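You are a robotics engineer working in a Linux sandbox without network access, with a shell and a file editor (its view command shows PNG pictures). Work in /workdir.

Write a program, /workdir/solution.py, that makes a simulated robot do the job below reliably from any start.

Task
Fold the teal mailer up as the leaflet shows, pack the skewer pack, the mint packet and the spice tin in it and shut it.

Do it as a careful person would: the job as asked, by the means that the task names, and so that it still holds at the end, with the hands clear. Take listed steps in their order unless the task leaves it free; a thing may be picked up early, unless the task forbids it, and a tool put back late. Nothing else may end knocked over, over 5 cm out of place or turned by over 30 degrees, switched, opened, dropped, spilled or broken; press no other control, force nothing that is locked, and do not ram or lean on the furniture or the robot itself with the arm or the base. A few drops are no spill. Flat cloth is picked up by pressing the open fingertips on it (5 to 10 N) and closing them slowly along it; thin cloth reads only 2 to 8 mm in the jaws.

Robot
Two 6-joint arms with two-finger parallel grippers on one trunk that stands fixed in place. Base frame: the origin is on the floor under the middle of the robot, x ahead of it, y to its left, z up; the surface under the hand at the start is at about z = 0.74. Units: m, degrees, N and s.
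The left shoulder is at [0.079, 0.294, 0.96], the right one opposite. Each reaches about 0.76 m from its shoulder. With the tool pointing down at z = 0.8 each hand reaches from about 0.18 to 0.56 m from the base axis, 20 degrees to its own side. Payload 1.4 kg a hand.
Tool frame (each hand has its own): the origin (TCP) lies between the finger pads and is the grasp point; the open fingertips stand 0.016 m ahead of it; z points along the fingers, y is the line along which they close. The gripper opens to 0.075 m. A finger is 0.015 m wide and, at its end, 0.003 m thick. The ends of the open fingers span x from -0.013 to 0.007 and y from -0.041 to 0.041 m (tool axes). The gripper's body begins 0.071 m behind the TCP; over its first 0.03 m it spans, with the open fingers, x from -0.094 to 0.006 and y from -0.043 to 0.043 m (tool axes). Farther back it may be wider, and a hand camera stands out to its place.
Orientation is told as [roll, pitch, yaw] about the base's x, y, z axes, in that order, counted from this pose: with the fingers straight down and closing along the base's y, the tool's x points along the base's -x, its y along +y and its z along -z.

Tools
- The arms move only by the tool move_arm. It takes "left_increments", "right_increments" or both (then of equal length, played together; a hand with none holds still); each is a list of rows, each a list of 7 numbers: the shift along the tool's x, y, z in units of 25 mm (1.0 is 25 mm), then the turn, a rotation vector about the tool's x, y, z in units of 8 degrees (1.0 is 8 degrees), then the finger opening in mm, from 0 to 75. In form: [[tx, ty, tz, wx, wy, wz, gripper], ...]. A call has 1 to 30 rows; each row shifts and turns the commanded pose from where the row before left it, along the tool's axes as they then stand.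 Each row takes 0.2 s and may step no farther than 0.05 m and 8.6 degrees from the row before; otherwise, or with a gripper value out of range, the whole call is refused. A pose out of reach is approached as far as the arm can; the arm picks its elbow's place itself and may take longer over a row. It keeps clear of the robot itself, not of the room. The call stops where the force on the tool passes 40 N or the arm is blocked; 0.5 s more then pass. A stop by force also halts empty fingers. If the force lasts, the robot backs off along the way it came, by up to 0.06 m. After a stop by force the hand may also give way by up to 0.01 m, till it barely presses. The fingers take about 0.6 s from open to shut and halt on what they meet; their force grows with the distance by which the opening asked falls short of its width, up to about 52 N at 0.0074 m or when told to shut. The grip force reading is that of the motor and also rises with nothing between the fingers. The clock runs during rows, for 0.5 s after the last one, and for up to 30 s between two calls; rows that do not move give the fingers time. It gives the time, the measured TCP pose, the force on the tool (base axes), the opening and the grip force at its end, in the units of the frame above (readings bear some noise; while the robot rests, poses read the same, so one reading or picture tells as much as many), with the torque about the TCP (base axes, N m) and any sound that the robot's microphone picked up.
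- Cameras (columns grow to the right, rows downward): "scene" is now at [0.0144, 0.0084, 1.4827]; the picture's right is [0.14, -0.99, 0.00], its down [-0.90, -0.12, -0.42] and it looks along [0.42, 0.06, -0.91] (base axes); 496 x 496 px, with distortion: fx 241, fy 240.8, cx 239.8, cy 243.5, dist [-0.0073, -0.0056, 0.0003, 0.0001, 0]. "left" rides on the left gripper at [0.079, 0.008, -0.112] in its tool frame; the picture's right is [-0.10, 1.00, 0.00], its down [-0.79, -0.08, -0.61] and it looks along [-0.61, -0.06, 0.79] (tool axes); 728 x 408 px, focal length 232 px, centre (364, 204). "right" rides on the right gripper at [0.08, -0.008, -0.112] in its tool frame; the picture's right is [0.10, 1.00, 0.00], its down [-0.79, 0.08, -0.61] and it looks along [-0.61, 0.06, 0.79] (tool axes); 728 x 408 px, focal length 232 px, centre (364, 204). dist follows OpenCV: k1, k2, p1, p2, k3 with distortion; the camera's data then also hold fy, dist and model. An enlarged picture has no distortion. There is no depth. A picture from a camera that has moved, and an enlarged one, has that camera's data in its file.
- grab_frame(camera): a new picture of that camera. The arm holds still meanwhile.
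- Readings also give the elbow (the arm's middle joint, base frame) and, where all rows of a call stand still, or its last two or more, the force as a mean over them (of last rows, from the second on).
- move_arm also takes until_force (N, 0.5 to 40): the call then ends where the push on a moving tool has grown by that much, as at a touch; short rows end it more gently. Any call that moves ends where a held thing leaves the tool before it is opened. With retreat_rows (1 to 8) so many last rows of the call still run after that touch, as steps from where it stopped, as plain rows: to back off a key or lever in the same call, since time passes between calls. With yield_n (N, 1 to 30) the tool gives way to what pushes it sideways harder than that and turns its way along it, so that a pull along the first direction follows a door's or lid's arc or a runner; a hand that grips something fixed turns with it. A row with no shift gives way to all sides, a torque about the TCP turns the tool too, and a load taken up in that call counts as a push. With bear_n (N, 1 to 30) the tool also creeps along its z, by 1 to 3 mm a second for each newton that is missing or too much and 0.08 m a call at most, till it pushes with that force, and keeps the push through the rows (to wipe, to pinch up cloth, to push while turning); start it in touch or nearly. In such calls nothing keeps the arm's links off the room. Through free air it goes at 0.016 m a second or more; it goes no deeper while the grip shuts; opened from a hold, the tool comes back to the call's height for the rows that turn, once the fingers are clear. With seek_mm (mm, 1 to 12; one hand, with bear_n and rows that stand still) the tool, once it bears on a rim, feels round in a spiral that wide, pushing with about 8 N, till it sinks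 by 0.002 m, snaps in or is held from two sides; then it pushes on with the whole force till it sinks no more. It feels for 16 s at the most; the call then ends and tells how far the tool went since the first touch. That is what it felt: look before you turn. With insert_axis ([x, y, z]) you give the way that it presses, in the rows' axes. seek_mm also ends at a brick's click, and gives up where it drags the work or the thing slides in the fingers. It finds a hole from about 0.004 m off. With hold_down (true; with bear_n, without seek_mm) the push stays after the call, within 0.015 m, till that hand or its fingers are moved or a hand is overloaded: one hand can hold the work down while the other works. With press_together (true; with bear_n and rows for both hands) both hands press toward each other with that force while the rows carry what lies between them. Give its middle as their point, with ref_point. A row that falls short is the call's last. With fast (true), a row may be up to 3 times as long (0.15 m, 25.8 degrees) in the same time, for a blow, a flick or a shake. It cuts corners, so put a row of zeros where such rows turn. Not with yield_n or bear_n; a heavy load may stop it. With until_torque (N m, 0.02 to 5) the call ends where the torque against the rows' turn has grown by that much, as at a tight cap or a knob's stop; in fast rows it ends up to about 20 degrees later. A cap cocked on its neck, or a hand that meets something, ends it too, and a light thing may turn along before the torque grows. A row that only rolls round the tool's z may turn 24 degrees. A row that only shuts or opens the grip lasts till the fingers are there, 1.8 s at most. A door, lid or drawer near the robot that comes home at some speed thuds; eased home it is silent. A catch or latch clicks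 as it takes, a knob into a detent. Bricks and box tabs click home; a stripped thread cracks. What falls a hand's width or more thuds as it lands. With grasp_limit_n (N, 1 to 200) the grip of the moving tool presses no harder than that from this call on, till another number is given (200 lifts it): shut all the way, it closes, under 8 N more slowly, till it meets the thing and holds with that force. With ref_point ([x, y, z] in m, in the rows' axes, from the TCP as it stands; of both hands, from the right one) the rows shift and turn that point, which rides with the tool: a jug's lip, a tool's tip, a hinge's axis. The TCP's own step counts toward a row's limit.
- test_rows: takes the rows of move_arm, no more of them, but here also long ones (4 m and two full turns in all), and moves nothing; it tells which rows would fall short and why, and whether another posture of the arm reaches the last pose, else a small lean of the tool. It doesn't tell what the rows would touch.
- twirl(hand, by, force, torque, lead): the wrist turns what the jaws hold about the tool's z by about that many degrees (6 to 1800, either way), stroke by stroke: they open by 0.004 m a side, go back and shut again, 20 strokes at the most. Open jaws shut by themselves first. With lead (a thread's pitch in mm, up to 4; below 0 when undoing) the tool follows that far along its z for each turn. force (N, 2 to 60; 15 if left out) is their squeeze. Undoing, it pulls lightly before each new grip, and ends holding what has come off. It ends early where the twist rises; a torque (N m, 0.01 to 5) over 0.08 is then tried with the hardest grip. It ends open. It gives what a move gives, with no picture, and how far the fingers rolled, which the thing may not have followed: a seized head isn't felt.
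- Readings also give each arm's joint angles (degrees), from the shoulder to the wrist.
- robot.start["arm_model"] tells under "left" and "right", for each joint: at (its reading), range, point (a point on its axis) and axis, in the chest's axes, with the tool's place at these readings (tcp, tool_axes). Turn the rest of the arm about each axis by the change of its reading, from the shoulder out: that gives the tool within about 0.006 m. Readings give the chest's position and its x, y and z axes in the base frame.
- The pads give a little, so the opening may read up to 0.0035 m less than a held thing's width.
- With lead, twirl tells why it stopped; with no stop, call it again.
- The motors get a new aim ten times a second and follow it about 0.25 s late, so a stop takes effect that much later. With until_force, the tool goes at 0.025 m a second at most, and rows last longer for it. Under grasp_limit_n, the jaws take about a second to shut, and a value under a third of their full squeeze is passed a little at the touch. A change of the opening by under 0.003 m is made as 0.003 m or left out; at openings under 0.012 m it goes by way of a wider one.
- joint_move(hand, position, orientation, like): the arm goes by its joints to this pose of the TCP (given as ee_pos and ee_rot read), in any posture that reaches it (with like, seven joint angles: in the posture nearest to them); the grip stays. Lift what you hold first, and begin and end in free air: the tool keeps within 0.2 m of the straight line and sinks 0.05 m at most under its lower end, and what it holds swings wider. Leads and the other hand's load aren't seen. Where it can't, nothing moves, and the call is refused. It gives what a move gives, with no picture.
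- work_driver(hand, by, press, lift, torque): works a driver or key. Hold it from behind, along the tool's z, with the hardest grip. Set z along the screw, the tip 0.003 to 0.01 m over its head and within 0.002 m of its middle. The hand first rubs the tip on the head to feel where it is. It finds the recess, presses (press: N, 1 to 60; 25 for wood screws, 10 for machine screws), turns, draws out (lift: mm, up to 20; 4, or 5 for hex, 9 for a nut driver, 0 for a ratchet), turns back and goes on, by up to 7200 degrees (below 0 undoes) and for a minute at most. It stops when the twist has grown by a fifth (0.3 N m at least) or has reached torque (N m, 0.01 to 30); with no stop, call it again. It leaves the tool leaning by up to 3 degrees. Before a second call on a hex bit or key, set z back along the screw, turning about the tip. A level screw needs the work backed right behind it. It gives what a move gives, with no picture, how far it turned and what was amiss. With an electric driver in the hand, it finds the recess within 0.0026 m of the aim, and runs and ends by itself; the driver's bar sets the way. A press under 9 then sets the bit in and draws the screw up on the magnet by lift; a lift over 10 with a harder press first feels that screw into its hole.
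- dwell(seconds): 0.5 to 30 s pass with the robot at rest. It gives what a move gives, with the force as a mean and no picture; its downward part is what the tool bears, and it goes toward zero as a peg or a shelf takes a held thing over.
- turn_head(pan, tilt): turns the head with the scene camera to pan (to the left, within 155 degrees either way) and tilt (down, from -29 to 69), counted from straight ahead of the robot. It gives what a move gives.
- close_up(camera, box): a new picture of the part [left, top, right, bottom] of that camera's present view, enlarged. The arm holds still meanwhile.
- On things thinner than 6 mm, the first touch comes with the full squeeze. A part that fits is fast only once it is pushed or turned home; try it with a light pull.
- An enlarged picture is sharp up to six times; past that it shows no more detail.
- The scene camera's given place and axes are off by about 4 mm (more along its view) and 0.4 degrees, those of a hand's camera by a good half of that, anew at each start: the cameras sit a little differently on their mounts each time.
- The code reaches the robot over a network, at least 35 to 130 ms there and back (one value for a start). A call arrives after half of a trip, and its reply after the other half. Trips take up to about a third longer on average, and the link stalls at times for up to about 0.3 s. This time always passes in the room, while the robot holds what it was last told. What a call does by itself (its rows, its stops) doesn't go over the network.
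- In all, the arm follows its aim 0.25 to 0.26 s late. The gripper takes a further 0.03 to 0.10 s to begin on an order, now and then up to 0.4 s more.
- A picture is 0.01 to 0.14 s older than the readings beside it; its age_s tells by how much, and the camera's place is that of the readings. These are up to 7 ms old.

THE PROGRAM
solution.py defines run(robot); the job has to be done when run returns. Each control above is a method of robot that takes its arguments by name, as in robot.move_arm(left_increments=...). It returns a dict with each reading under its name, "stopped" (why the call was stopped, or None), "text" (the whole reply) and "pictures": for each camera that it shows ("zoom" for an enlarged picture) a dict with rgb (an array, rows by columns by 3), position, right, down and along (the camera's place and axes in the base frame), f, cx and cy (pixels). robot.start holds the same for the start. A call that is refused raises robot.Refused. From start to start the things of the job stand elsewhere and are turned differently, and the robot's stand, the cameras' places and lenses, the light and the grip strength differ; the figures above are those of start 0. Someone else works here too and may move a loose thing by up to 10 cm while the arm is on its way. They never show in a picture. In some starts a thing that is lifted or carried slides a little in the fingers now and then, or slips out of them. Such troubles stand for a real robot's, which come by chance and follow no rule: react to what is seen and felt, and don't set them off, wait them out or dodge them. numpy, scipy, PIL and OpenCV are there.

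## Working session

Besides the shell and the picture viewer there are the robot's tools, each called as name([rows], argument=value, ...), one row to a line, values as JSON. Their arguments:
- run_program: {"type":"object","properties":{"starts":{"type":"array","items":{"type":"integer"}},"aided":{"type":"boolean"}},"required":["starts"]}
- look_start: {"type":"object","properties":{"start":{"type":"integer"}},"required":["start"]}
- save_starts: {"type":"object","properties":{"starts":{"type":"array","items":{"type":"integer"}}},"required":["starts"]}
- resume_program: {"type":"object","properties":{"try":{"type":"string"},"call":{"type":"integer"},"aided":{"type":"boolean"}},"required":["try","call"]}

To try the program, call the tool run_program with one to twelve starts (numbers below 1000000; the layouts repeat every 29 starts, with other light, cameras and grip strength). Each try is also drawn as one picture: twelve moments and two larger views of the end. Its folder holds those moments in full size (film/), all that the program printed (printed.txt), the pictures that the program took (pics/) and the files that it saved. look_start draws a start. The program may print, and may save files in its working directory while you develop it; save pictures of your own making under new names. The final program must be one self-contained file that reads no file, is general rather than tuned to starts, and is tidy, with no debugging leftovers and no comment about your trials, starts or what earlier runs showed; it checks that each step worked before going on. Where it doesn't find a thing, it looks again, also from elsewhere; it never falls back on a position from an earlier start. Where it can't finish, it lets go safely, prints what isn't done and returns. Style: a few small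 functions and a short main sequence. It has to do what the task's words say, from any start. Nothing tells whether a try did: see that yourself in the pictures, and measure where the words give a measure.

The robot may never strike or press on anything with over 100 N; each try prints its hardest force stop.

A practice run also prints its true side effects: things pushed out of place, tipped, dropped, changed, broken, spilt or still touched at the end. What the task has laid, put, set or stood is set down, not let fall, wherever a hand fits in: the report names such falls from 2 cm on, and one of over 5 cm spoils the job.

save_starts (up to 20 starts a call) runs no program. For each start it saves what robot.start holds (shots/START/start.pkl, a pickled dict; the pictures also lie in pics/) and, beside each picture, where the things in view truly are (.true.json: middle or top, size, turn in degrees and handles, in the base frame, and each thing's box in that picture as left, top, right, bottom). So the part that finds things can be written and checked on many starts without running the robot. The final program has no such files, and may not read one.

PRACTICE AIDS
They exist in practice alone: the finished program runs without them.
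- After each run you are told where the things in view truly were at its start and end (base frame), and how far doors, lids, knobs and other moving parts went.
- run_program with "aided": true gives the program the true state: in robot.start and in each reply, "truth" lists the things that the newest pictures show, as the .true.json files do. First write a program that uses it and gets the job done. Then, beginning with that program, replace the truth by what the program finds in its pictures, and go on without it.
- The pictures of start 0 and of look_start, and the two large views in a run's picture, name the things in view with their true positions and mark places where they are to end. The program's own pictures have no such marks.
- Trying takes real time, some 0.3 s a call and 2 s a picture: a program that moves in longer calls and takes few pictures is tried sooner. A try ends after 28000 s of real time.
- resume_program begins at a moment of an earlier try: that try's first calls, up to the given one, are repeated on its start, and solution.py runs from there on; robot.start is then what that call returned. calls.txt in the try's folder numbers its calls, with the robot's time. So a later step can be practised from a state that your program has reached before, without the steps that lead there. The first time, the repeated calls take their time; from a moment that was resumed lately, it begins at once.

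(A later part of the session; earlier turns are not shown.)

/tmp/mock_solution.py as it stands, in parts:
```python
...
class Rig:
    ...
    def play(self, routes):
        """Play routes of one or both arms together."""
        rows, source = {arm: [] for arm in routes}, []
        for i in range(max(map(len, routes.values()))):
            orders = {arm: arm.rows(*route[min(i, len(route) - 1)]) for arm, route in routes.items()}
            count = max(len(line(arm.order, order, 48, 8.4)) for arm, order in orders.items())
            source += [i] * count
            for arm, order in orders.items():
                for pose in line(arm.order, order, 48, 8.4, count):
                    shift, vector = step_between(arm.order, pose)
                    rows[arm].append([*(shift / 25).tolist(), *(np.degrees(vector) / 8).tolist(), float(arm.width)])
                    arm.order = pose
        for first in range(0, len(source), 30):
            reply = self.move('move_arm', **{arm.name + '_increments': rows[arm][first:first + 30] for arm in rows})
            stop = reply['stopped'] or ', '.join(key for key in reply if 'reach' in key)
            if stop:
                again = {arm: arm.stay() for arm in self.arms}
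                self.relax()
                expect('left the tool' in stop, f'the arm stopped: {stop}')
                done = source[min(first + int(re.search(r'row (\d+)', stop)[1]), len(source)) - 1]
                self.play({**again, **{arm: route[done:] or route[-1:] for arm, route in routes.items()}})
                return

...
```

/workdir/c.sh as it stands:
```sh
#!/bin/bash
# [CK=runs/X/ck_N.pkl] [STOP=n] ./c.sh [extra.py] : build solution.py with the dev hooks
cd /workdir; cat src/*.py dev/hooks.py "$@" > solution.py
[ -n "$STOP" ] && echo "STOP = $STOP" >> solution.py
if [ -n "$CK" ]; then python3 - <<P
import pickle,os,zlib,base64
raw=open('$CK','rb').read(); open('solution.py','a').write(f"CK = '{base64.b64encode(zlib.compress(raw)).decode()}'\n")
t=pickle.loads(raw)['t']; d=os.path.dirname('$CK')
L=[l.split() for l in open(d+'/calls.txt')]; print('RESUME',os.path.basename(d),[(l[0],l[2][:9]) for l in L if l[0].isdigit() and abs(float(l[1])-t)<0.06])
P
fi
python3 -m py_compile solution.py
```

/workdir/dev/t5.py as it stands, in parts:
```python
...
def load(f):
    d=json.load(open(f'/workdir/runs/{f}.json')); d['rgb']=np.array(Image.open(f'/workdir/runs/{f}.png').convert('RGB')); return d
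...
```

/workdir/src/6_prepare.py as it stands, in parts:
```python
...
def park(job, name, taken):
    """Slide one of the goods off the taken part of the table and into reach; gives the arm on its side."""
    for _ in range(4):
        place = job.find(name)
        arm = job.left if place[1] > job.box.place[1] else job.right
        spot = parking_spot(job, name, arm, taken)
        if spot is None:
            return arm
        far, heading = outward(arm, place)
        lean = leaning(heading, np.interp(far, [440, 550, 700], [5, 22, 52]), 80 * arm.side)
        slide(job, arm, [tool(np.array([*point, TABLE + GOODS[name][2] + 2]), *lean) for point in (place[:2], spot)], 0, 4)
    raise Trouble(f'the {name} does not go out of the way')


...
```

View /workdir/start0/pics/000_scene.png

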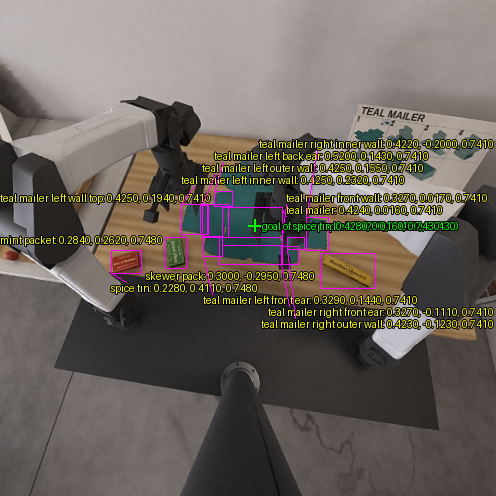

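```bash
cd /workdir && cat src/*.py > /tmp/mock_solution.py && time (seq 0 28 | xargs -P2 -I{} sh -c 'ONLY=1 NOHIT=1 OMP_NUM_THREADS=1 python3 dev/mock2.py {} > /tmp/mk_{}.txt 2>&1'); for i in $(seq 0 28); do echo "== $i"; cut -c1-170 /tmp/mk_$i.txt | tail -8; done
```

```text
== 0
0 edge 204 at [420.  -0.   0.] skew>[ 310. -370.] mint>[385. 415.] spic>[280. 385.] l2
The mailer is folded, packed and shut.
mock ok 81 s
== 1
    return _play(g, routes)
  File "solution.py", line 345, in play
  File "solution.py", line 325, in move
  File "solution.py", line 320, in call
  File "/workdir/dev/mock2.py", line 68, in move_arm
    assert np.linalg.norm(r[:3]) <= 2 and np.linalg.norm(r[3:6]) <= 8.6 / 8 and 0 <= r[6] <= 75, r
           ^^^^^^^^^^^^^^^^^^^^^^^^^^^^^^^^^^^^^^^^^^^^^^^^^^^^^^^^^^^^^^^^^^^^^^^^^^^^^^^^^^^^
AssertionError: [0.07360625269792105, 1.5356028172826999, -0.2617477463372118, 0.026100864218464463, 0.09789854066170237, -0.5745066176907402, 75.1]
== 2
2 edge 196 at [420. 120.   5.] spic>[280. 505.] l5
The mailer is folded, packed and shut.
mock ok 44 s
== 3
3 edge 272 at [420.   0.   5.] skew>[ 475. -415.] spic>[445. 505.] l12
The mailer is folded, packed and shut.
mock ok 70 s
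== 4
4 edge 192 at [410.   0.  -0.] CLASH1 skew>[ 490. -415.] mint>[280. 565.] CLASH1 l10
The mailer is folded, packed and shut.
mock ok 65 s
== 5
    return _play(g, routes)
  File "solution.py", line 345, in play
  File "solution.py", line 325, in move
  File "solution.py", line 320, in call
  File "/workdir/dev/mock2.py", line 68, in move_arm
    assert np.linalg.norm(r[:3]) <= 2 and np.linalg.norm(r[3:6]) <= 8.6 / 8 and 0 <= r[6] <= 75, r
           ^^^^^^^^^^^^^^^^^^^^^^^^^^^^^^^^^^^^^^^^^^^^^^^^^^^^^^^^^^^^^^^^^^^^^^^^^^^^^^^^^^^^
AssertionError: [-0.557117458967564, 1.2285954667598118, -0.06708214650536481, 0.18471986150983746, -0.1139550975371375, -0.48777253624034056, 75.1]
== 6
6 edge 200 at [390. 120.  10.] CLASH2553 mint>[340. 490.] mint>[280. 490.] spic>[445. 505.] CLASH2553 l17 CLASH1447 mint>[295. 505.] spic>[400. 535.] CLASH1447 l12 CLASH1
The mailer is folded, packed and shut.
mock ok 194 s
== 7
7 edge 200 at [420. 105.  -0.] skew>[ 490. -310.] mint>[445. 505.] spic>[280. 505.] l5
The mailer is folded, packed and shut.
mock ok 83 s
== 8
8 edge 276 at [420. 120.  10.] CLASH594 mint>[490. 490.] mint>[325. 490.] spic>[430. 490.] CLASH594 l17 CLASH9 CLASH9 l7 CLASH8
The mailer is folded, packed and shut.
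mock ok 119 s
== 9
9 edge 192 at [420.   0.   0.] skew>[ 280. -370.] mint>[490. 385.] l8
The mailer is folded, packed and shut.
mock ok 63 s
== 10
10 edge 272 at [420.  -0.   5.] skew>[ 475. -415.] mint>[475. 445.] spic>[340. 400.] l2
The mailer is folded, packed and shut.
mock ok 84 s
== 11
11 edge 216 at [420. 120.  10.] skew>[ 355. -265.] spic>[445. 520.] l4
The mailer is folded, packed and shut.
mock ok 65 s
== 12
12 edge 196 at [390.  -0.   5.] skew>[ 340. -400.] mint>[430. 400.] spic>[280. 460.] l9
The mailer is folded, packed and shut.
mock ok 82 s
== 13
13 edge 204 at [420.  30.   0.] mint>[340. 430.] spic>[475. 430.] l8
The mailer is folded, packed and shut.
mock ok 64 s
== 14
    return _play(g, routes)
  File "solution.py", line 345, in play
  File "solution.py", line 325, in move
  File "solution.py", line 320, in call
  File "/workdir/dev/mock2.py", line 68, in move_arm
    assert np.linalg.norm(r[:3]) <= 2 and np.linalg.norm(r[3:6]) <= 8.6 / 8 and 0 <= r[6] <= 75, r
           ^^^^^^^^^^^^^^^^^^^^^^^^^^^^^^^^^^^^^^^^^^^^^^^^^^^^^^^^^^^^^^^^^^^^^^^^^^^^^^^^^^^^
AssertionError: [-0.2668563179680758, 0.3884697982496034, 0.034950397378244735, 0.05837449571439799, -0.07145810830532111, -0.5234949096704146, 75.1]
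== 15
15 edge 204 at [420.   0.   0.] skew>[ 475. -430.] mint>[460. 400.] r6
The mailer is folded, packed and shut.
mock ok 62 s
== 16
16 edge 260 at [420.   0.   0.] skew>[ 490. -385.] spic>[490. 385.] r17 r8
The mailer is folded, packed and shut.
mock ok 95 s
== 17
    return _play(g, routes)
  File "solution.py", line 345, in play
  File "solution.py", line 325, in move
  File "solution.py", line 320, in call
  File "/workdir/dev/mock2.py", line 68, in move_arm
    assert np.linalg.norm(r[:3]) <= 2 and np.linalg.norm(r[3:6]) <= 8.6 / 8 and 0 <= r[6] <= 75, r
           ^^^^^^^^^^^^^^^^^^^^^^^^^^^^^^^^^^^^^^^^^^^^^^^^^^^^^^^^^^^^^^^^^^^^^^^^^^^^^^^^^^^^
AssertionError: [0.108218237253078, 1.4663004279134138, -0.263032187416277, 0.06230093294018319, 0.103482696753042, -0.5874808396849883, 75.1]
== 18
18 edge 200 at [420.   0.  -0.] skew>[ 445. -415.] mint>[475. 430.] l17 l10
The mailer is folded, packed and shut.
mock ok 97 s
== 19
19 edge 192 at [420.  60.   0.] mint>[280. 445.] l7
The mailer is folded, packed and shut.
mock ok 41 s
== 20
20 edge 212 at [420.  -0.   0.] skew>[ 370. -430.] mint>[280. 445.] l17 l6
The mailer is folded, packed and shut.
mock ok 97 s
== 21
21 edge 228 at [420.  15.  -0.] skew>[ 370. -415.] mint>[475. 400.] l7
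The mailer is folded, packed and shut.
mock ok 64 s
== 22
22 edge 284 at [400.   0.  -0.] mint>[475. 445.] spic>[355. 445.] l17 l12
The mailer is folded, packed and shut.
mock ok 93 s
== 23
    return _play(g, routes)
  File "solution.py", line 345, in play
  File "solution.py", line 325, in move
  File "solution.py", line 320, in call
  File "/workdir/dev/mock2.py", line 68, in move_arm
    assert np.linalg.norm(r[:3]) <= 2 and np.linalg.norm(r[3:6]) <= 8.6 / 8 and 0 <= r[6] <= 75, r
           ^^^^^^^^^^^^^^^^^^^^^^^^^^^^^^^^^^^^^^^^^^^^^^^^^^^^^^^^^^^^^^^^^^^^^^^^^^^^^^^^^^^^
AssertionError: [0.29469195702266876, 0.4386071230228214, 0.008178769791350387, 0.03403047845231563, -0.1090547778178386, -0.6869609796523328, 75.1]
== 24
24 edge 324 at [420.   0.   0.] skew>[ 460. -460.] mint>[475. 475.] spic>[385. 400.] r8 r17 l4
The mailer is folded, packed and shut.
mock ok 132 s
== 25
25 edge 284 at [400.   0.  -0.] skew>[ 445. -430.] mint>[445. 535.] l17 l10
The mailer is folded, packed and shut.
mock ok 95 s
== 26
    return _play(g, routes)
  File "solution.py", line 345, in play
  File "solution.py", line 325, in move
  File "solution.py", line 320, in call
  File "/workdir/dev/mock2.py", line 68, in move_arm
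    assert np.linalg.norm(r[:3]) <= 2 and np.linalg.norm(r[3:6]) <= 8.6 / 8 and 0 <= r[6] <= 75, r
           ^^^^^^^^^^^^^^^^^^^^^^^^^^^^^^^^^^^^^^^^^^^^^^^^^^^^^^^^^^^^^^^^^^^^^^^^^^^^^^^^^^^^
AssertionError: [-0.5107462034605761, 1.0658672931018167, 0.057420504488931864, 0.14606370441405214, -0.13471014127486133, -0.6824982349885194, 75.1]
== 27
27 edge 228 at [420. 105.   0.] skew>[ 295. -310.] mint>[490. 505.] l4
The mailer is folded, packed and shut.
mock ok 65 s
== 28
28 edge 272 at [420.  -0.   5.] mint>[415. 565.] l4
The mailer is folded, packed and shut.
mock ok 43 s
real	0m32.763s
user	1m2.685s
sys	0m1.374s
```

```bash
cd /workdir && sed -i 's/, float(arm.width)\])/, min(float(arm.width), 75.0)])/' src/2_arms.py && grep -n "75.0" src/2_arms.py && cat src/*.py > /tmp/mock_solution.py && (echo 1 5 14 17 23 26 | xargs -n1 -P2 -I{} sh -c 'for i in {}; do ONLY=1 NOHIT=1 OMP_NUM_THREADS=1 python3 dev/mock2.py $i > /tmp/mk_$i.txt 2>&1; done'); for i in 1 5 14 17 23 26; do cut -c1-170 /tmp/mk_$i.txt | tail -8; done; STOP=5 ./c.sh
```

```text
213:                    rows[arm].append([*(shift / 25).tolist(), *(np.degrees(vector) / 8).tolist(), min(float(arm.width), 75.0)])
1 edge 288 at [405.   0.   0.] skew>[ 475. -370.] mint>[460. 490.] spic>[385. 400.] r8
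The mailer is folded, packed and shut.
mock ok 87 s
5 edge 216 at [420.  -0.  -0.] mint>[415. 400.] spic>[280. 370.] l3
The mailer is folded, packed and shut.
mock ok 65 s
14 edge 332 at [420.   0.  -0.] skew>[ 430. -370.] mint>[400. 490.] spic>[400. 610.] l17 l7
The mailer is folded, packed and shut.
mock ok 115 s
17 edge 196 at [420.  30.  -0.] skew>[ 295. -355.] spic>[280. 415.] r9 mint>[430. 430.]
The mailer is folded, packed and shut.
mock ok 85 s
23 edge 216 at [400. 120.   0.] skew>[ 475. -295.] mint>[445. 550.] l17 mint>[445. 505.]
The mailer is folded, packed and shut.
mock ok 91 s
26 edge 192 at [420.   0.  -0.] skew>[ 475. -430.] l7
The mailer is folded, packed and shut.
mock ok 41 sxargs: warning: options --max-args and --replace/-I/-i are mutually exclusive, ignoring previous --max-args value
```

run_program(starts=[0], aided=true)

```text
start 0: the program ran to its end; ended at 259 s after 165 calls; force stops 0; side effects: none; picture: runs/066_start0/film.png
truly, at the start (base frame, m): teal mailer middle [0.424, 0.016, 0.741], turned -90.0 degrees; skewer pack middle [0.3, -0.295, 0.748], turned -112.0 degrees; teal mailer inside top [0.428, 0.016, 0.743], turned -90.0 degrees; mint packet middle [0.284, 0.262, 0.748], turned -157.0 degrees; spice tin middle [0.228, 0.411, 0.748], turned -64.0 degrees; teal mailer left front ear middle [0.329, 0.144, 0.741], turned to -0.0 degrees (shut 90.0, open 0.0); teal mailer front wall middle [0.327, 0.017, 0.741], turned to 0.0 degrees (shut 90.0, open 0.0); teal mailer right front ear middle [0.327, -0.111, 0.741], turned to -0.0 degrees (shut 90.0, open 0.0); teal mailer left wall top middle [0.425, 0.194, 0.741], turned to 0.0 degrees (shut 90.0, open 0.0); teal mailer left inner wall middle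 [0.425, 0.232, 0.741], turned to 0.0 degrees (shut 90.0, open 0.0); teal mailer left outer wall middle [0.425, 0.155, 0.741], turned to 0.0 degrees (shut 90.0, open 0.0); teal mailer right outer wall middle [0.423, -0.123, 0.741], turned to 0.0 degrees (shut 90.0, open 0.0); teal mailer right wall top middle [0.423, -0.162, 0.741], turned to 0.0 degrees (shut 90.0, open 0.0); teal mailer left back ear middle [0.52, 0.143, 0.741], turned to 0.0 degrees (shut 90.0, open 0.0); teal mailer right inner wall middle [0.422, -0.2, 0.741], turned to 0.0 degrees (shut 90.0, open 0.0); teal mailer right back ear middle [0.519, -0.112, 0.741], turned to 0.0 degrees (shut 90.0, open 0.0)
truly, at the end (base frame, m): teal mailer middle [0.424, 0.016, 0.741], turned -90.0 degrees; skewer pack middle [0.304, -0.35, 0.748], turned -112.0 degrees; teal mailer inside top [0.428, 0.016, 0.743], turned -90.0 degrees; mint packet middle [0.284, 0.262, 0.748], turned -157.0 degrees; spice tin middle [0.228, 0.411, 0.748], turned -64.0 degrees; linen caddy middle [0.405, 0.785, 0.76], turned -90.0 degrees
truly, parts that move: teal mailer left front ear turns from 90 (shut) to 0 (open) degrees: -0 at the start, -0 to -0 on the way, -0 at the end; teal mailer front wall turns from 90 (shut) to 0 (open) degrees: 0 at the start, 0 to 0 on the way, 0 at the end; teal mailer right front ear turns from 90 (shut) to 0 (open) degrees: -0 at the start, -0 to -0 on the way, -0 at the end; teal mailer left wall top turns from 90 (shut) to 0 (open) degrees: 0 at the start, 0 to 0 on the way, 0 at the end; teal mailer left inner wall turns from 90 (shut) to 0 (open) degrees: 0 at the start, 0 to 0 on the way, 0 at the end; teal mailer left outer wall turns from 90 (shut) to 0 (open) degrees: 0 at the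 start, 0 to 0 on the way, 0 at the end; teal mailer right outer wall turns from 90 (shut) to 0 (open) degrees: 0 at the start, 0 to 0 on the way, 0 at the end; teal mailer right wall top turns from 90 (shut) to 0 (open) degrees: 0 at the start, 0 to 0 on the way, 0 at the end
the mint packet does not go out of the way
Not done: make room, fold the front wall, fold the back wall, fold the left ears, fold the right ears, square the walls up, lock the left wall, lock the right wall, pack the skewer pack, pack the mint packet, pack the spice tin, fold the tuck flap, fold the left wing, fold the right wing, shut the lid
```

```bash
cd /workdir && cut -c1-220 runs/066_start0/log.txt | head -120
```

```text
0 STEP 0 find the blank
  5 stand_back:766<survey:803 | x=424 y=16 skx=300 sky=-295 skz=748 skw=-112 mix=284 miy=262 miz=748 miw=-157 spx=228 spy=411 spz=748 spw=-64
5 LOOK survey:806 [428.4  14.8  -0.4] d4,-1,0  | 
5 STEP 1 calibrate the arms
5 LOOK calibrate_arms:821 [428.7  14.6  -0.4] d5,-1,0  | 
  10 calibrate_arms:823 L p-129,153,199 e1,-1,-1 w75 F-4,2,-3 R p-127,-185,198 e0,1,-2 w75 F-6,-3,-3 |
  11 wait:330<calibrate_arms:825 |
  14 calibrate_arms:823 L p-9,137,142 e0,1,2 w75 F-5,0,1 R p-7,-166,141 e0,-1,1 w75 F-5,-1,-1 |
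  16 wait:330<calibrate_arms:825 |
  17 calibrate_arms:823 L p-11,133,141 e8,-3,1 w75 F-7,3,-2 R p-9,-162,140 e8,3,0 w75 F-8,-3,-2 |
  19 wait:330<calibrate_arms:825 |
  22 calibrate_arms:823 L p20,206,140 e0,0,0 w75 F8,-2,0 R p23,-234,140 e0,1,0 w75 F8,4,0 |
  24 wait:330<calibrate_arms:825 |
  26 calibrate_arms:823 L p69,138,138 e-1,3,-2 w75 F-8,0,0 R p71,-165,140 e-1,-1,0 w75 F-9,0,0 |
  27 wait:330<calibrate_arms:825 |
  29 calibrate_arms:823 L p-6,181,135 e4,6,-5 w75 F8,1,-1 R p-3,-210,135 e4,-5,-5 w75 F7,0,-3 |
  30 wait:330<calibrate_arms:825 |
  32 calibrate_arms:823 L p-88,134,141 e2,-1,1 w75 F7,1,-1 R p-86,-166,140 e1,-1,0 w75 F7,-1,-2 |
  34 wait:330<calibrate_arms:825 |
  36 calibrate_arms:823 L p2,225,111 e2,-1,1 w75 F-10,1,-1 R p5,-254,111 e2,1,1 w75 F-10,-1,-1 |
  38 wait:330<calibrate_arms:825 |
  40 calibrate_arms:823 L p-110,174,164 e0,0,4 w75 F4,2,1 R p-108,-205,163 e-1,0,3 w75 F5,0,2 |
  42 wait:330<calibrate_arms:825 |
  47 calibrate_arms:823 L p-99,185,142 e1,0,2 w75 F6,-1,1 R p-97,-215,141 e0,0,1 w75 F7,2,2 |
  49 wait:330<calibrate_arms:825 |
  52 calibrate_arms:823 L p108,189,148 e-2,3,-2 w75 F-8,0,0 R p112,-215,150 e-1,-1,0 w75 F-10,0,-1 |
  54 wait:330<calibrate_arms:825 |
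  56 calibrate_arms:823 L p50,115,111 e0,0,1 w75 F-10,1,0 R p54,-145,112 e2,-1,2 w75 F-10,0,0 |
  58 wait:330<calibrate_arms:825 |
  63 stand_back:766<calibrate_arms:828 L p-279,516,223 e-1,0,1 w75 F3,6,2 R p-270,-550,223 e0,-1,1 w75 F2,-6,2 |
63 LOOK calibrate_arms:829 [428.8  14.6  -0.4] d5,-1,0  | 
ERRORS [-0.1 -0.8  0.3 -4.3  0.4 -1.4] [-12.9  -4.5  -2.6] [ 0.  -0.8  0.6 -1.1  1.4  2.1] [ 0.7  2.  -2.9] edge 204.0
63 STEP 2 make room
63 FOUND skewer pack [ 305.2 -295.1   68.2]
63 FOUND mint packet [291.1 259.5  22.9]
63 FOUND spice tin [235.3 406.6 115. ]
  74 slide:857<park:892 R p-121,-307,130 e0,3,2 w0 F4,-1,1 |
  76 reach:246<press:269 R p-127,-309,29 e-6,2,-3 w0 F2,-1,2 |
  77 reach:256<press:269 R p-116,-309,32 e5,2,0 w0 F6,-1,-2 |
  77 reach:256<press:269 R p-122,-311,32 e-1,-1,0 w0 F4,-1,-4 |
  78 reach:256<press:269 R p-121,-311,33 e0,-1,1 w0 F0,1,-5 |
  79 reach:256<press:269 R p-122,-309,32 e-1,1,0 w0 F2,0,2 |
  81 press:270<slide:858 R p-125,-307,15 e-4,4,-3 w0 F1,-1,4 |
  83 slide:859<park:892 R p-119,-365,15 e-3,5,-3 w0 F-6,2,1 |
  84 insist:265<slide:860 R p-118,-368,16 e-2,3,-2 w0 F-2,3,0 |
  85 insist:265<slide:860 R p-118,-369,16 e-1,2,-2 w0 F-3,2,0 |
  86 ease:274<lift:277 R p-117,-368,16 e-1,3,-2 w0 F-3,0,0 |
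  87 lift:278<slide:861 R p-104,-369,120 e12,2,2 w0 F-1,1,-3 |
  93 stand_back:766<slide:862 L p-290,526,219 e-2,-3,1 w75 F2,4,1 R p-270,-551,219 e2,0,1 w0 F-2,6,-4 |
  98 slide:857<park:892 R p-123,-307,127 e-2,4,-1 w0 F5,1,1 |
  100 reach:246<press:269 R p-126,-308,31 e-5,3,-1 w0 F0,-1,4 |
  100 reach:256<press:269 R p-116,-308,32 e5,2,0 w0 F1,1,3 |
  101 reach:256<press:269 R p-119,-311,32 e2,-1,0 w0 F1,0,2 |
  102 reach:256<press:269 R p-122,-310,32 e-1,1,0 w0 F1,-2,2 |
  103 reach:256<press:269 R p-122,-310,31 e0,1,-1 w0 F1,1,4 |
  105 press:270<slide:858 R p-124,-308,14 e-3,3,-4 w0 F0,0,4 |
  107 slide:859<park:892 R p-120,-366,14 e-4,5,-4 w0 F-5,2,1 | sky=-307
  108 insist:265<slide:860 R p-119,-367,15 e-3,3,-3 w0 F-5,2,0 |
  108 insist:265<slide:860 R p-118,-368,16 e-2,3,-2 w0 F-1,1,-2 |
  109 ease:274<lift:277 R p-118,-367,16 e-1,3,-2 w0 F-2,1,-1 |
  110 lift:278<slide:861 R p-106,-368,120 e11,3,2 w0 F-1,3,-4 |
  116 stand_back:766<slide:862 L p-291,525,219 e-4,-5,1 w75 F1,3,0 R p-271,-549,219 e1,1,1 w0 F-2,7,-3 |
116 FOUND skewer pack [ 306.7 -307.4   68. ]
  122 slide:857<park:892 R p-120,-320,128 e-1,2,0 w0 F6,0,0 |
  124 reach:246<press:269 R p-126,-321,31 e-6,2,-1 w0 F2,-1,3 |
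  124 reach:256<press:269 R p-115,-321,32 e4,2,0 w0 F-5,-2,2 |
  125 reach:256<press:269 R p-116,-323,33 e4,0,1 w0 F-4,-2,1 |
  126 reach:256<press:269 R p-122,-323,32 e-2,0,0 w0 F0,-2,2 |
  127 reach:256<press:269 R p-120,-323,32 e0,0,0 w0 F-1,1,4 |
  129 press:270<slide:858 R p-123,-320,14 e-4,3,-4 w0 F-1,0,5 |
  130 slide:859<park:892 R p-121,-365,14 e-5,6,-4 w0 F-6,2,2 | skx=304 sky=-350
  131 insist:265<slide:860 R p-121,-366,14 e-5,4,-4 w0 F-5,3,0 |
  132 insist:265<slide:860 R p-116,-368,16 e0,2,-2 w0 F-3,2,-2 |
  133 ease:274<lift:277 R p-116,-368,16 e0,2,-2 w0 F-2,0,0 |
  134 lift:278<slide:861 R p-105,-368,120 e11,2,2 w0 F-1,0,-3 |
  140 stand_back:766<slide:862 L p-291,524,219 e-4,-5,1 w75 F0,2,0 R p-271,-550,218 e0,1,0 w0 F-2,7,-4 |
140 FOUND skewer pack [ 309.4 -350.2   67.9]
  146 slide:857<park:892 L p-138,244,131 e2,0,3 w0 F6,-1,1 |
  148 reach:246<press:269 L p-147,247,31 e-7,3,-1 w0 F2,0,3 |
  148 reach:256<press:269 L p-136,242,32 e3,-3,0 w0 F5,0,-2 |
  149 reach:256<press:269 L p-140,244,33 e0,0,1 w0 F4,-1,-3 |
  152 press:270<slide:858 L p-140,244,16 e-1,0,-2 w0 F2,0,4 |
  156 slide:859<park:892 L p-7,442,13 e-5,-3,-5 w0 F-7,-2,2 |
  156 insist:265<slide:860 L p-7,442,13 e-5,-3,-5 w0 F-6,-3,0 |
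  157 insist:265<slide:860 L p-7,443,13 e-5,-3,-5 w0 F-4,-2,-1 |
  158 ease:274<lift:277 L p-5,444,15 e-2,-1,-3 w0 F-5,-3,-1 |
  160 lift:278<slide:861 L p6,447,120 e8,1,2 w0 F0,-1,-4 |
  166 stand_back:766<slide:862 L p-277,532,212 e10,2,-6 w0 F4,5,2 R p-271,-551,220 e0,0,1 w0 F-1,4,-2 |
  167 stand_back:766<slide:862 L p-290,528,217 e-3,-1,-1 w0 F3,6,2 R p-271,-551,220 e0,0,1 w0 F-1,4,-2 |
  173 slide:857<park:892 L p-137,244,128 e2,0,0 w0 F7,-1,2 |
  175 reach:246<press:269 L p-142,246,32 e-3,1,0 w0 F2,0,3 |
  175 reach:256<press:269 L p-134,243,32 e5,-1,0 w0 F4,-3,-1 |
  176 reach:256<press:269 L p-141,244,31 e-2,0,-1 w0 F3,0,-2 |
  177 reach:256<press:269 L p-137,243,33 e3,-2,1 w0 F-2,-1,-4 |
  178 reach:256<press:269 L p-134,243,34 e5,-1,2 w0 F5,-2,-2 |
  180 press:270<slide:858 L p-140,245,15 e-1,1,-3 w0 F-1,-1,3 |
  184 slide:859<park:892 L p-8,440,11 e-6,-5,-7 w0 F-6,-3,2 |
  185 insist:265<slide:860 L p-10,442,12 e-7,-3,-6 w0 F-6,-4,1 |
  186 insist:265<slide:860 L p-8,443,12 e-6,-2,-6 w0 F-4,-2,0 |
  187 ease:274<lift:277 L p-9,443,12 e-7,-2,-6 w0 F-4,-3,0 |
  188 lift:278<slide:861 L p3,446,117 e5,1,-1 w0 F-1,-2,-3 |
  194 stand_back:766<slide:862 L p-277,530,212 e11,1,-7 w0 F4,6,2 R p-271,-552,220 e0,-1,2 w0 F-1,3,-1 |
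  195 stand_back:766<slide:862 L p-288,528,218 e0,-1,0 w0 F3,6,3 R p-271,-552,220 e0,-1,2 w0 F0,3,-1 |
  202 slide:857<park:892 L p-137,244,129 e2,0,1 w0 F4,-1,1 |
  203 reach:246<press:269 L p-143,246,31 e-3,2,-1 w0 F1,1,3 |
  204 reach:256<press:269 L p-134,243,31 e5,-1,-1 w0 F7,-1,-2 |
  205 reach:256<press:269 L p-140,245,32 e-1,0,0 w0 F6,0,-3 |
  207 press:270<slide:858 L p-141,244,16 e-2,-1,-2 w0 F0,1,3 |
  211 slide:859<park:892 L p-9,442,13 e-7,-3,-5 w0 F-8,-4,2 |
  212 insist:265<slide:860 L p-7,443,15 e-4,-3,-3 w0 F-6,-3,1 |
  213 insist:265<slide:860 L p-3,444,17 e-1,-2,-1 w0 F-7,-2,2 |
  214 ease:274<lift:277 L p-3,444,17 e-1,-1,-1 w0 F0,0,-1 |
  215 lift:278<slide:861 L p4,446,119 e6,1,1 w0 F0,-1,-4 |
  222 stand_back:766<slide:862 L p-277,529,213 e11,0,-5 w0 F4,6,2 R p-271,-553,220 e0,-2,2 w0 F0,2,0 |
  223 stand_back:766<slide:862 L p-289,526,219 e-2,-3,1 w0 F4,6,2 R p-271,-553,220 e0,-2,2 w0 F0,2,-1 |
  229 slide:857<park:892 L p-138,243,128 e1,-2,0 w0 F5,-1,2 |
  230 reach:246<press:269 L p-143,244,32 e-4,0,0 w0 F2,-1,3 |
  231 reach:256<press:269 L p-133,242,32 e6,-3,0 w0 F0,-2,4 |
  232 reach:256<press:269 L p-140,245,31 e-1,1,-1 w0 F4,-3,-3 |
  234 press:270<slide:858 L p-144,246,14 e-4,2,-4 w0 F-1,-2,2 |
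```

```bash
cd /workdir && ls runs/066_start0 runs/066_start0/film runs/066_start0/pics | head -80; head -20 runs/066_start0/calls.txt | cut -c1-200
```

```text
runs/066_start0:
calls.txt
ck_1.pkl
ck_2.pkl
film
film.png
log.txt
pics
printed.txt
solution.py

runs/066_start0/film:
00_0s.png
01_11s.png
02_29s.png
03_47s.png
04_63s.png
05_79s.png
06_105s.png
07_130s.png
08_156s.png
09_185s.png
10_222s.png
11_259s.png

runs/066_start0/pics:
000_left.json
000_left.png
000_right.json
000_right.png
000_scene.json
000_scene.png
004_scene.json
004_scene.png
005_zoom.json
005_zoom.png
006_zoom.json
006_zoom.png
007_zoom.json
007_zoom.png
008_zoom.json
008_zoom.png
009_zoom.json
009_zoom.png
013_left.json
013_left.png
014_right.json
014_right.png
017_left.json
017_left.png
018_right.json
018_right.png
022_left.json
022_left.png
023_right.json
023_right.png
027_left.json
027_left.png
028_right.json
028_right.png
031_left.json
031_left.png
032_right.json
032_right.png
036_left.json
036_left.png
037_right.json
037_right.png
041_left.json
041_left.png
042_right.json
042_right.png
045_left.json
045_left.png
046_right.json
046_right.png
050_left.json
050_left.png
051_right.json
051_right.png
1 1.2 s turn_head
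2 5.2 s move_arm
3 5.2 s grab_frame
4 5.3 s close_up
5 5.7 s close_up
6 5.9 s close_up
7 6.1 s close_up
8 6.2 s close_up
9 9.7 s move_arm
10 11.3 s dwell
11 11.3 s grab_frame
12 11.4 s grab_frame
13 14.1 s move_arm
14 15.6 s dwell
15 15.7 s grab_frame
16 15.8 s grab_frame
17 17.0 s move_arm
18 18.6 s dwell
19 18.6 s grab_frame
20 18.7 s grab_frame
```

View /workdir/runs/066_start0/film.png

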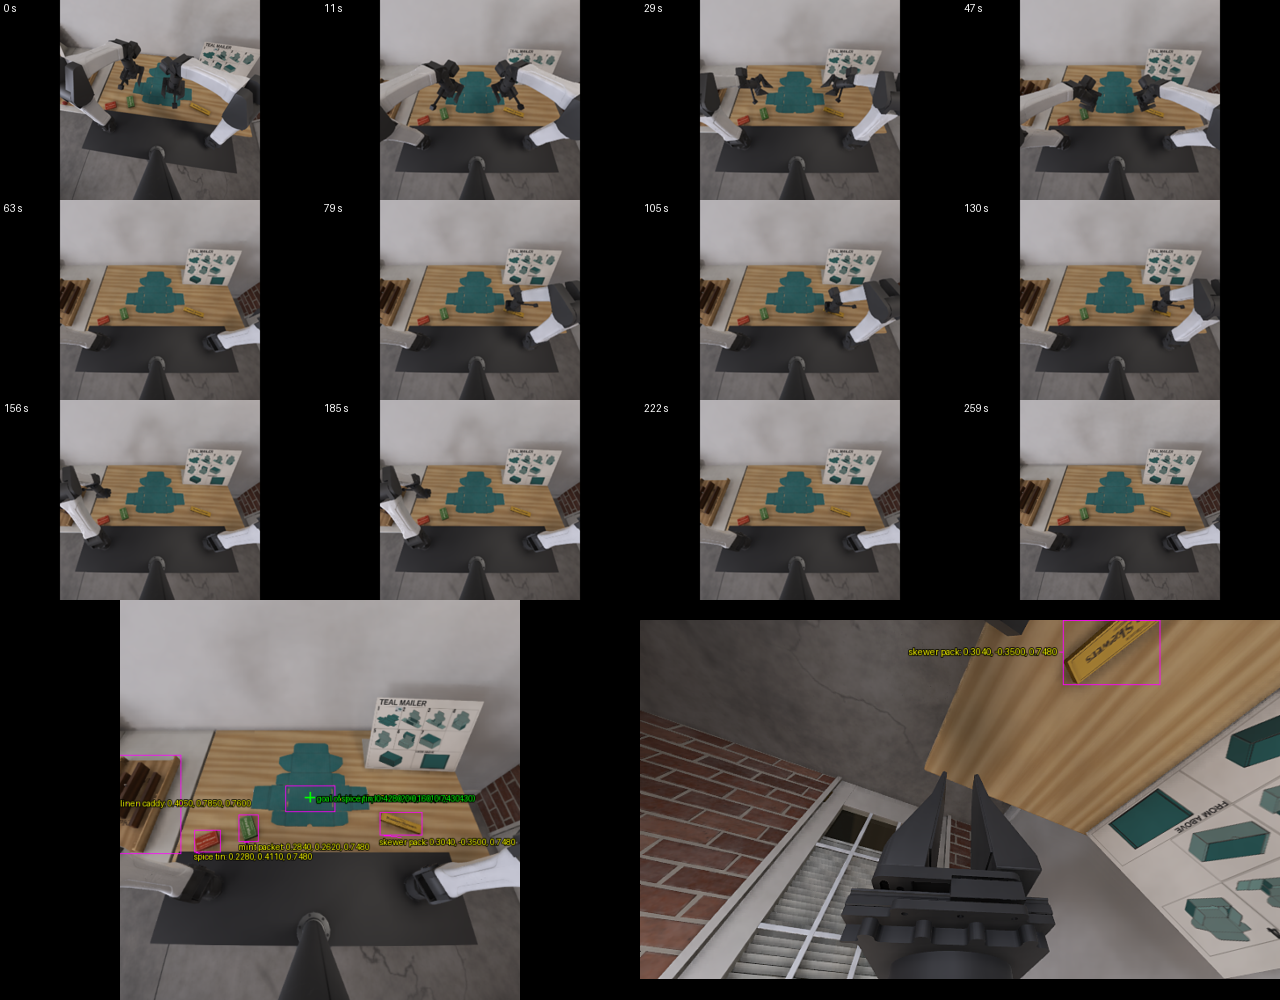

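```bash
cd /workdir && sed -i 's/TABLE + GOODS\[name\]\[2\] + 2\]), \*lean) for point in (place\[:2\], spot)\], 0, 4)/TABLE + GOODS[name][2] - 1]), *lean) for point in (place[:2], spot)], 0, 7)/' src/6_prepare.py && grep -n "0, 7)" src/6_prepare.py && CK=runs/066_start0/ck_2.pkl STOP=5 ./c.sh
```

```text
61:        slide(job, arm, [tool(np.array([*point, TABLE + GOODS[name][2] - 1]), *lean) for point in (place[:2], spot)], 0, 7)
RESUME 066_start0 [('57', 's'), ('58', 's')]
```

```bash
cd /workdir && sed -i 's/l\[2\]\[:9\]/l[3][:9]/' c.sh && sed -n 54,60p runs/066_start0/calls.txt
```

```text
54 57.5 s dwell
55 57.5 s grab_frame
56 57.6 s grab_frame
57 63.1 s move_arm
58 63.1 s close_up
59 68.3 s close_up
60 68.4 s close_up
```

resume_program(try="066_start0", call=57, aided=true)

```text
start 0: the program ran to its end; ended at 320 s after 226 calls; force stops 0; side effects: none; picture: runs/067_start0/film.png
truly, at the start (base frame, m): teal mailer middle [0.424, 0.016, 0.741], turned -90.0 degrees; skewer pack middle [0.3, -0.295, 0.748], turned -112.0 degrees; teal mailer inside top [0.428, 0.016, 0.743], turned -90.0 degrees; mint packet middle [0.284, 0.262, 0.748], turned -157.0 degrees; spice tin middle [0.228, 0.411, 0.748], turned -64.0 degrees; teal mailer left front ear middle [0.329, 0.144, 0.741], turned to -0.0 degrees (shut 90.0, open 0.0); teal mailer front wall middle [0.327, 0.017, 0.741], turned to 0.0 degrees (shut 90.0, open 0.0); teal mailer right front ear middle [0.327, -0.111, 0.741], turned to -0.0 degrees (shut 90.0, open 0.0); teal mailer left wall top middle [0.425, 0.194, 0.741], turned to 0.0 degrees (shut 90.0, open 0.0); teal mailer left inner wall middle [0.425, 0.232, 0.741], turned to 0.0 degrees (shut 90.0,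 open 0.0); teal mailer left outer wall middle [0.425, 0.155, 0.741], turned to 0.0 degrees (shut 90.0, open 0.0); teal mailer right outer wall middle [0.423, -0.123, 0.741], turned to 0.0 degrees (shut 90.0, open 0.0); teal mailer right wall top middle [0.423, -0.162, 0.741], turned to 0.0 degrees (shut 90.0, open 0.0); teal mailer left back ear middle [0.52, 0.143, 0.741], turned to 0.0 degrees (shut 90.0, open 0.0); teal mailer right inner wall middle [0.422, -0.2, 0.741], turned to 0.0 degrees (shut 90.0, open 0.0); teal mailer right back ear middle [0.519, -0.112, 0.741], turned to 0.0 degrees (shut 90.0, open 0.0)
truly, at the end (base frame, m): teal mailer middle [0.414, 0.066, 0.742], turned -95.0 degrees; skewer pack middle [0.306, -0.354, 0.748], turned -113.0 degrees; teal mailer inside top [0.418, 0.066, 0.743], turned -95.0 degrees; mint packet middle [0.422, 0.457, 0.748], turned -157.0 degrees; spice tin middle [0.28, 0.467, 0.748], turned -65.0 degrees; linen caddy middle [0.405, 0.785, 0.76], turned -90.0 degrees
truly, parts that move: teal mailer left front ear turns from 90 (shut) to 0 (open) degrees: -0 at the start, -0 to 0.1 on the way, 0.1 at the end; teal mailer front wall turns from 90 (shut) to 0 (open) degrees: 0 at the start, 0 to 0 on the way, 0 at the end; teal mailer right front ear turns from 90 (shut) to 0 (open) degrees: -0 at the start, -0 to 0.1 on the way, 0.1 at the end; teal mailer left wall top turns from 90 (shut) to 0 (open) degrees: 0 at the start, 0 to 0 on the way, -0 at the end; teal mailer left inner wall turns from 90 (shut) to 0 (open) degrees: 0 at the start, 0 to 0 on the way, -0 at the end; teal mailer left outer wall turns from 90 (shut) to 0 (open) degrees: 0 at the start, 0 to 0.1 on the way, 0 at the end; teal mailer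 right outer wall turns from 90 (shut) to 0 (open) degrees: 0 at the start, 0 to 0 on the way, -0 at the end; teal mailer right wall top turns from 90 (shut) to 0 (open) degrees: 0 at the start, 0 to 0 on the way, 0 at the end
the blank does not go to its work place
Not done: make room, fold the front wall, fold the back wall, fold the left ears, fold the right ears, square the walls up, lock the left wall, lock the right wall, pack the skewer pack, pack the mint packet, pack the spice tin, fold the tuck flap, fold the left wing, fold the right wing, shut the lid
```

```bash
cd /workdir && grep -v "reach:\|stand_back\|wait:" runs/067_start0/log.txt | cut -c1-200 | head -70
```

```text
63 STEP 2 make room
63 FOUND skewer pack [ 305.3 -295.2   68.2]
63 FOUND mint packet [291.2 259.5  22.9]
63 FOUND spice tin [235.5 406.7 115.8]
  69 slide:857<park:892 R p-121,-307,127 e0,3,2 w0 F5,1,1 | x=424 y=16 skx=300 sky=-295 skz=748 skw=-112 mix=284 miy=262 miz=748 miw=-157 spx=228 spy=411 spz=748 spw=-64
  75 press:270<slide:858 R p-123,-310,13 e-2,1,-2 w0 F1,-2,8 |
  76 slide:859<park:892 R p-115,-359,14 e1,11,-1 w0 F-5,5,7 | skx=308 sky=-341
  77 insist:265<slide:860 R p-115,-362,14 e1,8,-1 w0 F-3,4,7 | sky=-344
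  78 insist:265<slide:860 R p-117,-373,14 e-1,-3,-1 w0 F-1,2,2 | skx=306 sky=-354
  79 ease:274<lift:277 R p-117,-373,14 e-1,-2,-1 w0 F-4,1,-2 |
  80 lift:278<slide:861 R p-102,-371,120 e14,-1,5 w0 F0,-1,-3 |
86 FOUND skewer pack [ 311.2 -353.7   67. ]
  92 slide:857<park:892 L p-138,245,127 e1,1,2 w0 F6,-1,2 |
  99 press:270<slide:858 L p-140,243,13 e-1,-1,-2 w0 F0,0,9 |
  103 slide:859<park:892 L p-9,435,14 e-7,-10,-1 w0 F-7,-4,11 | mix=417 miy=450
  104 insist:265<slide:860 L p-9,437,14 e-7,-9,-1 w0 F-9,-7,13 |
  105 insist:265<slide:860 L p-4,443,15 e-2,-3,0 w0 F-6,-6,11 | mix=421 miy=456
  106 ease:274<lift:277 L p-4,443,15 e-2,-2,0 w0 F-5,-3,3 |
  107 lift:278<slide:861 L p7,447,115 e9,2,0 w0 F0,-2,-3 |
115 FOUND mint packet [428.  454.1  23.5]
  120 slide:857<park:892 L p-195,391,126 e1,0,0 w0 F5,2,1 |
  126 press:270<slide:858 L p-196,391,14 e0,0,-2 w0 F0,1,8 |
  128 slide:859<park:892 L p-170,431,14 e-18,-13,-2 w0 F-6,-6,10 | spx=255 spy=449
  128 insist:265<slide:860 L p-162,440,15 e-9,-5,-1 w0 F-5,-5,9 | spx=263 spy=457
  129 insist:265<slide:860 L p-145,448,15 e7,4,-1 w0 F-5,-3,6 | spx=279 spy=467
  130 ease:274<lift:277 L p-148,447,15 e5,3,-1 w0 F-2,0,-1 | spx=281
  131 lift:278<slide:861 L p-143,449,118 e10,5,2 w0 F1,-1,-2 |
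136 FOUND spice tin [287.1 463.2 115.2]
136 LOOK make_room:954 [428.7  14.6  -0.4] d5,-1,0  | 
  140 slide:857<make_room:958 L p-89,39,118 e-4,-6,3 w75 F-8,6,-1 |
  147 press:270<slide:858 L p-86,46,2 e-1,1,-3 w75 F-2,1,12 |
  149 slide:859<make_room:958 L p-80,83,3 e15,-22,-2 w75 F5,-7,6 | y=42 yaw=-4
  150 insist:265<slide:860 L p-82,95,2 e12,-10,-3 w75 F5,-7,3 | x=420 y=51
  150 insist:265<slide:860 L p-101,117,3 e-6,13,-2 w75 F0,-1,2 | x=417 y=55
  151 ease:274<lift:277 L p-99,112,2 e-4,7,-3 w75 F1,-1,-2 |
  153 lift:278<slide:861 L p-86,104,104 e8,0,-1 w75 F0,1,-4 |
156 LOOK make_room:961 [422.5  54.   -5.2] d6,-1,0  | 
156 LOOK make_room:954 [422.6  53.9  -5.2] d6,-1,0  | 
  161 slide:857<make_room:958 L p-89,45,111 e-4,0,-4 w75 F-8,4,-1 |
  168 press:270<slide:858 L p-83,45,1 e2,0,-4 w75 F-2,1,10 |
  169 slide:859<make_room:958 L p-81,45,2 e13,-13,-3 w75 F5,-5,3 |
  170 insist:265<slide:860 L p-82,52,2 e11,-6,-3 w75 F3,-4,2 | y=60 yaw=-6
  171 insist:265<slide:860 L p-100,62,2 e-7,4,-3 w75 F3,-1,-1 | x=415
  172 ease:274<lift:277 L p-99,61,2 e-6,3,-3 w75 F0,0,-3 |
  173 lift:278<slide:861 L p-86,54,107 e7,-4,2 w75 F0,-1,-2 |
176 LOOK make_room:961 [420.2  59.6  -5.7] d5,-1,0  | 
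176 LOOK make_room:954 [420.1  59.6  -5.7] d5,-1,0  | 
  181 slide:857<make_room:958 L p-87,43,113 e-2,-2,-2 w75 F-8,3,0 |
  188 press:270<slide:858 L p-83,45,1 e2,0,-4 w75 F4,-2,10 |
  189 slide:859<make_room:958 L p-81,45,1 e10,-7,-4 w75 F5,-4,3 |
  190 insist:265<slide:860 L p-81,46,2 e10,-6,-3 w75 F6,-5,0 |
  191 insist:265<slide:860 L p-92,52,2 e-1,1,-3 w75 F2,-3,-1 | y=62
  192 ease:274<lift:277 L p-90,51,4 e1,-1,-1 w75 F5,-2,-3 |
  193 lift:278<slide:861 L p-82,48,107 e8,-4,2 w75 F0,-1,-3 |
197 LOOK make_room:961 [419.5  60.5  -5.6] d6,-2,0  | 
197 LOOK make_room:954 [419.5  60.4  -5.6] d6,-2,0  | 
  201 slide:857<make_room:958 L p-88,44,113 e-3,-1,-2 w75 F-7,4,-1 |
  207 press:270<slide:858 L p-83,45,1 e2,0,-4 w75 F1,-2,10 |
  208 slide:859<make_room:958 L p-81,44,1 e9,-7,-4 w75 F5,-6,2 |
  209 insist:265<slide:860 L p-81,47,2 e9,-4,-3 w75 F5,-5,0 | y=64
  209 insist:265<slide:860 L p-83,49,2 e7,-2,-3 w75 F6,-5,0 | x=413
  210 ease:274<lift:277 L p-89,52,2 e1,1,-3 w75 F2,-2,-5 | y=66
  212 lift:278<slide:861 L p-80,48,108 e10,-3,3 w75 F-1,1,-3 |
215 LOOK make_room:961 [417.7  64.3  -5.8] d6,-2,0  | 
215 LOOK make_room:954 [417.5  64.2  -5.8] d6,-2,0  | 
  220 slide:857<make_room:958 L p-87,41,113 e-2,-4,-2 w75 F-7,3,-1 |
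  225 press:270<slide:858 L p-79,43,1 e6,-2,-4 w75 F0,1,10 |
  226 slide:859<make_room:958 L p-81,44,1 e7,-3,-4 w75 F5,-5,4 |
  227 insist:265<slide:860 L p-82,45,2 e6,-2,-3 w75 F5,-3,1 |
  228 insist:265<slide:860 L p-83,46,1 e5,-1,-4 w75 F4,-2,-2 |
```

```bash
cd /workdir && python3 - <<'E'
import json,pickle
L=pickle.load(open('dev/leaflets.pkl','rb'))
for n in range(29):
    T={}
    for c in ('scene','left','right'):
        for t in json.load(open(f'shots/{n}/pics/000_{c}.true.json'))['things']: T[t['name']]=t
    m=T['teal mailer']; f=lambda t:f"({t['centre'][0]*1000:.0f},{t['centre'][1]*1000:.0f},{(t['yaw']+90+180)%360-180:.0f})"
    print(n,f(m),*[f(T[k]) for k in ('skewer pack','mint packet','spice tin')],[round(float(v)) for v in L[n][0][:3]])
E
python3 dev/top.py 0 15
```

```text
0 (424,16,0) (300,-295,-22) (284,262,-67) (228,411,26) [92, -27, 16]
1 (425,-50,39) (471,-347,14) (618,282,-151) (443,344,-56) [86, -38, -4]
2 (342,116,8) (456,-317,-35) (419,545,174) (465,362,124) [75, -24, 2]
3 (454,123,-57) (453,-275,130) (371,418,-31) (523,490,-125) [83, -29, -4]
4 (422,166,-1) (426,-286,-111) (247,558,-28) (267,382,-69) [92, -2, 29]
5 (432,-43,10) (382,-407,-139) (415,325,96) (584,208,53) [96, -18, 24]
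6 (460,-41,170) (382,-500,89) (421,279,48) (278,358,126) [60, -5, -13]
7 (357,90,21) (517,-263,132) (575,370,84) (272,435,65) [82, -22, 33]
8 (453,-5,-121) (468,-474,-34) (613,247,-93) (495,312,11) [62, -22, -28]
9 (476,97,34) (321,-259,-55) (425,354,-172) (381,456,-97) [93, -46, 30]
10 (419,2,2) (475,-353,-119) (658,238,3) (412,328,56) [82, -38, -16]
11 (374,175,-7) (488,-242,-26) (344,565,94) (610,451,-74) [60, -25, -32]
12 (276,117,-1) (376,-327,-25) (438,386,-142) (227,463,-148) [89, -6, 27]
13 (302,-24,1) (345,-396,17) (340,386,-35) (460,239,105) [68, -36, 14]
14 (544,289,-126) (434,-202,-174) (662,565,163) (466,577,36) [85, -17, -17]
15 (331,-10,21) (468,-355,117) (451,279,127) (306,408,156) [97, -11, 25]
16 (472,-24,132) (516,-322,-18) (367,411,-106) (514,338,-38) [90, -22, 0]
17 (267,-15,14) (233,-336,-166) (413,429,30) (525,231,153) [68, -38, -17]
18 (500,148,-145) (452,-221,142) (634,360,136) (283,408,-99) [102, -19, -1]
19 (341,9,-15) (365,-492,67) (313,397,116) (238,261,104) [64, -38, 20]
20 (445,90,123) (363,-249,-86) (613,369,-31) (453,491,-59) [77, -34, -2]
21 (330,63,-1) (376,-293,-70) (625,344,15) (347,504,-158) [77, -31, -6]
22 (528,114,156) (423,-384,169) (504,397,77) (349,362,147) [83, -34, 3]
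23 (488,293,-91) (474,-168,137) (507,525,-172) (307,529,-12) [72, -22, -12]
24 (553,-102,154) (492,-446,92) (609,277,172) (461,350,-66) [86, -39, -12]
25 (480,75,-147) (446,-397,73) (581,426,-10) (466,422,80) [73, -35, -12]
26 (374,104,-6) (479,-351,-76) (492,422,52) (256,413,3) [95, -21, 21]
27 (454,120,13) (347,-188,113) (509,428,-50) (376,529,75) [87, -17, 37]
28 (427,45,1) (399,-391,-155) (591,397,-88) (423,407,-122) [79, -34, -8]
```

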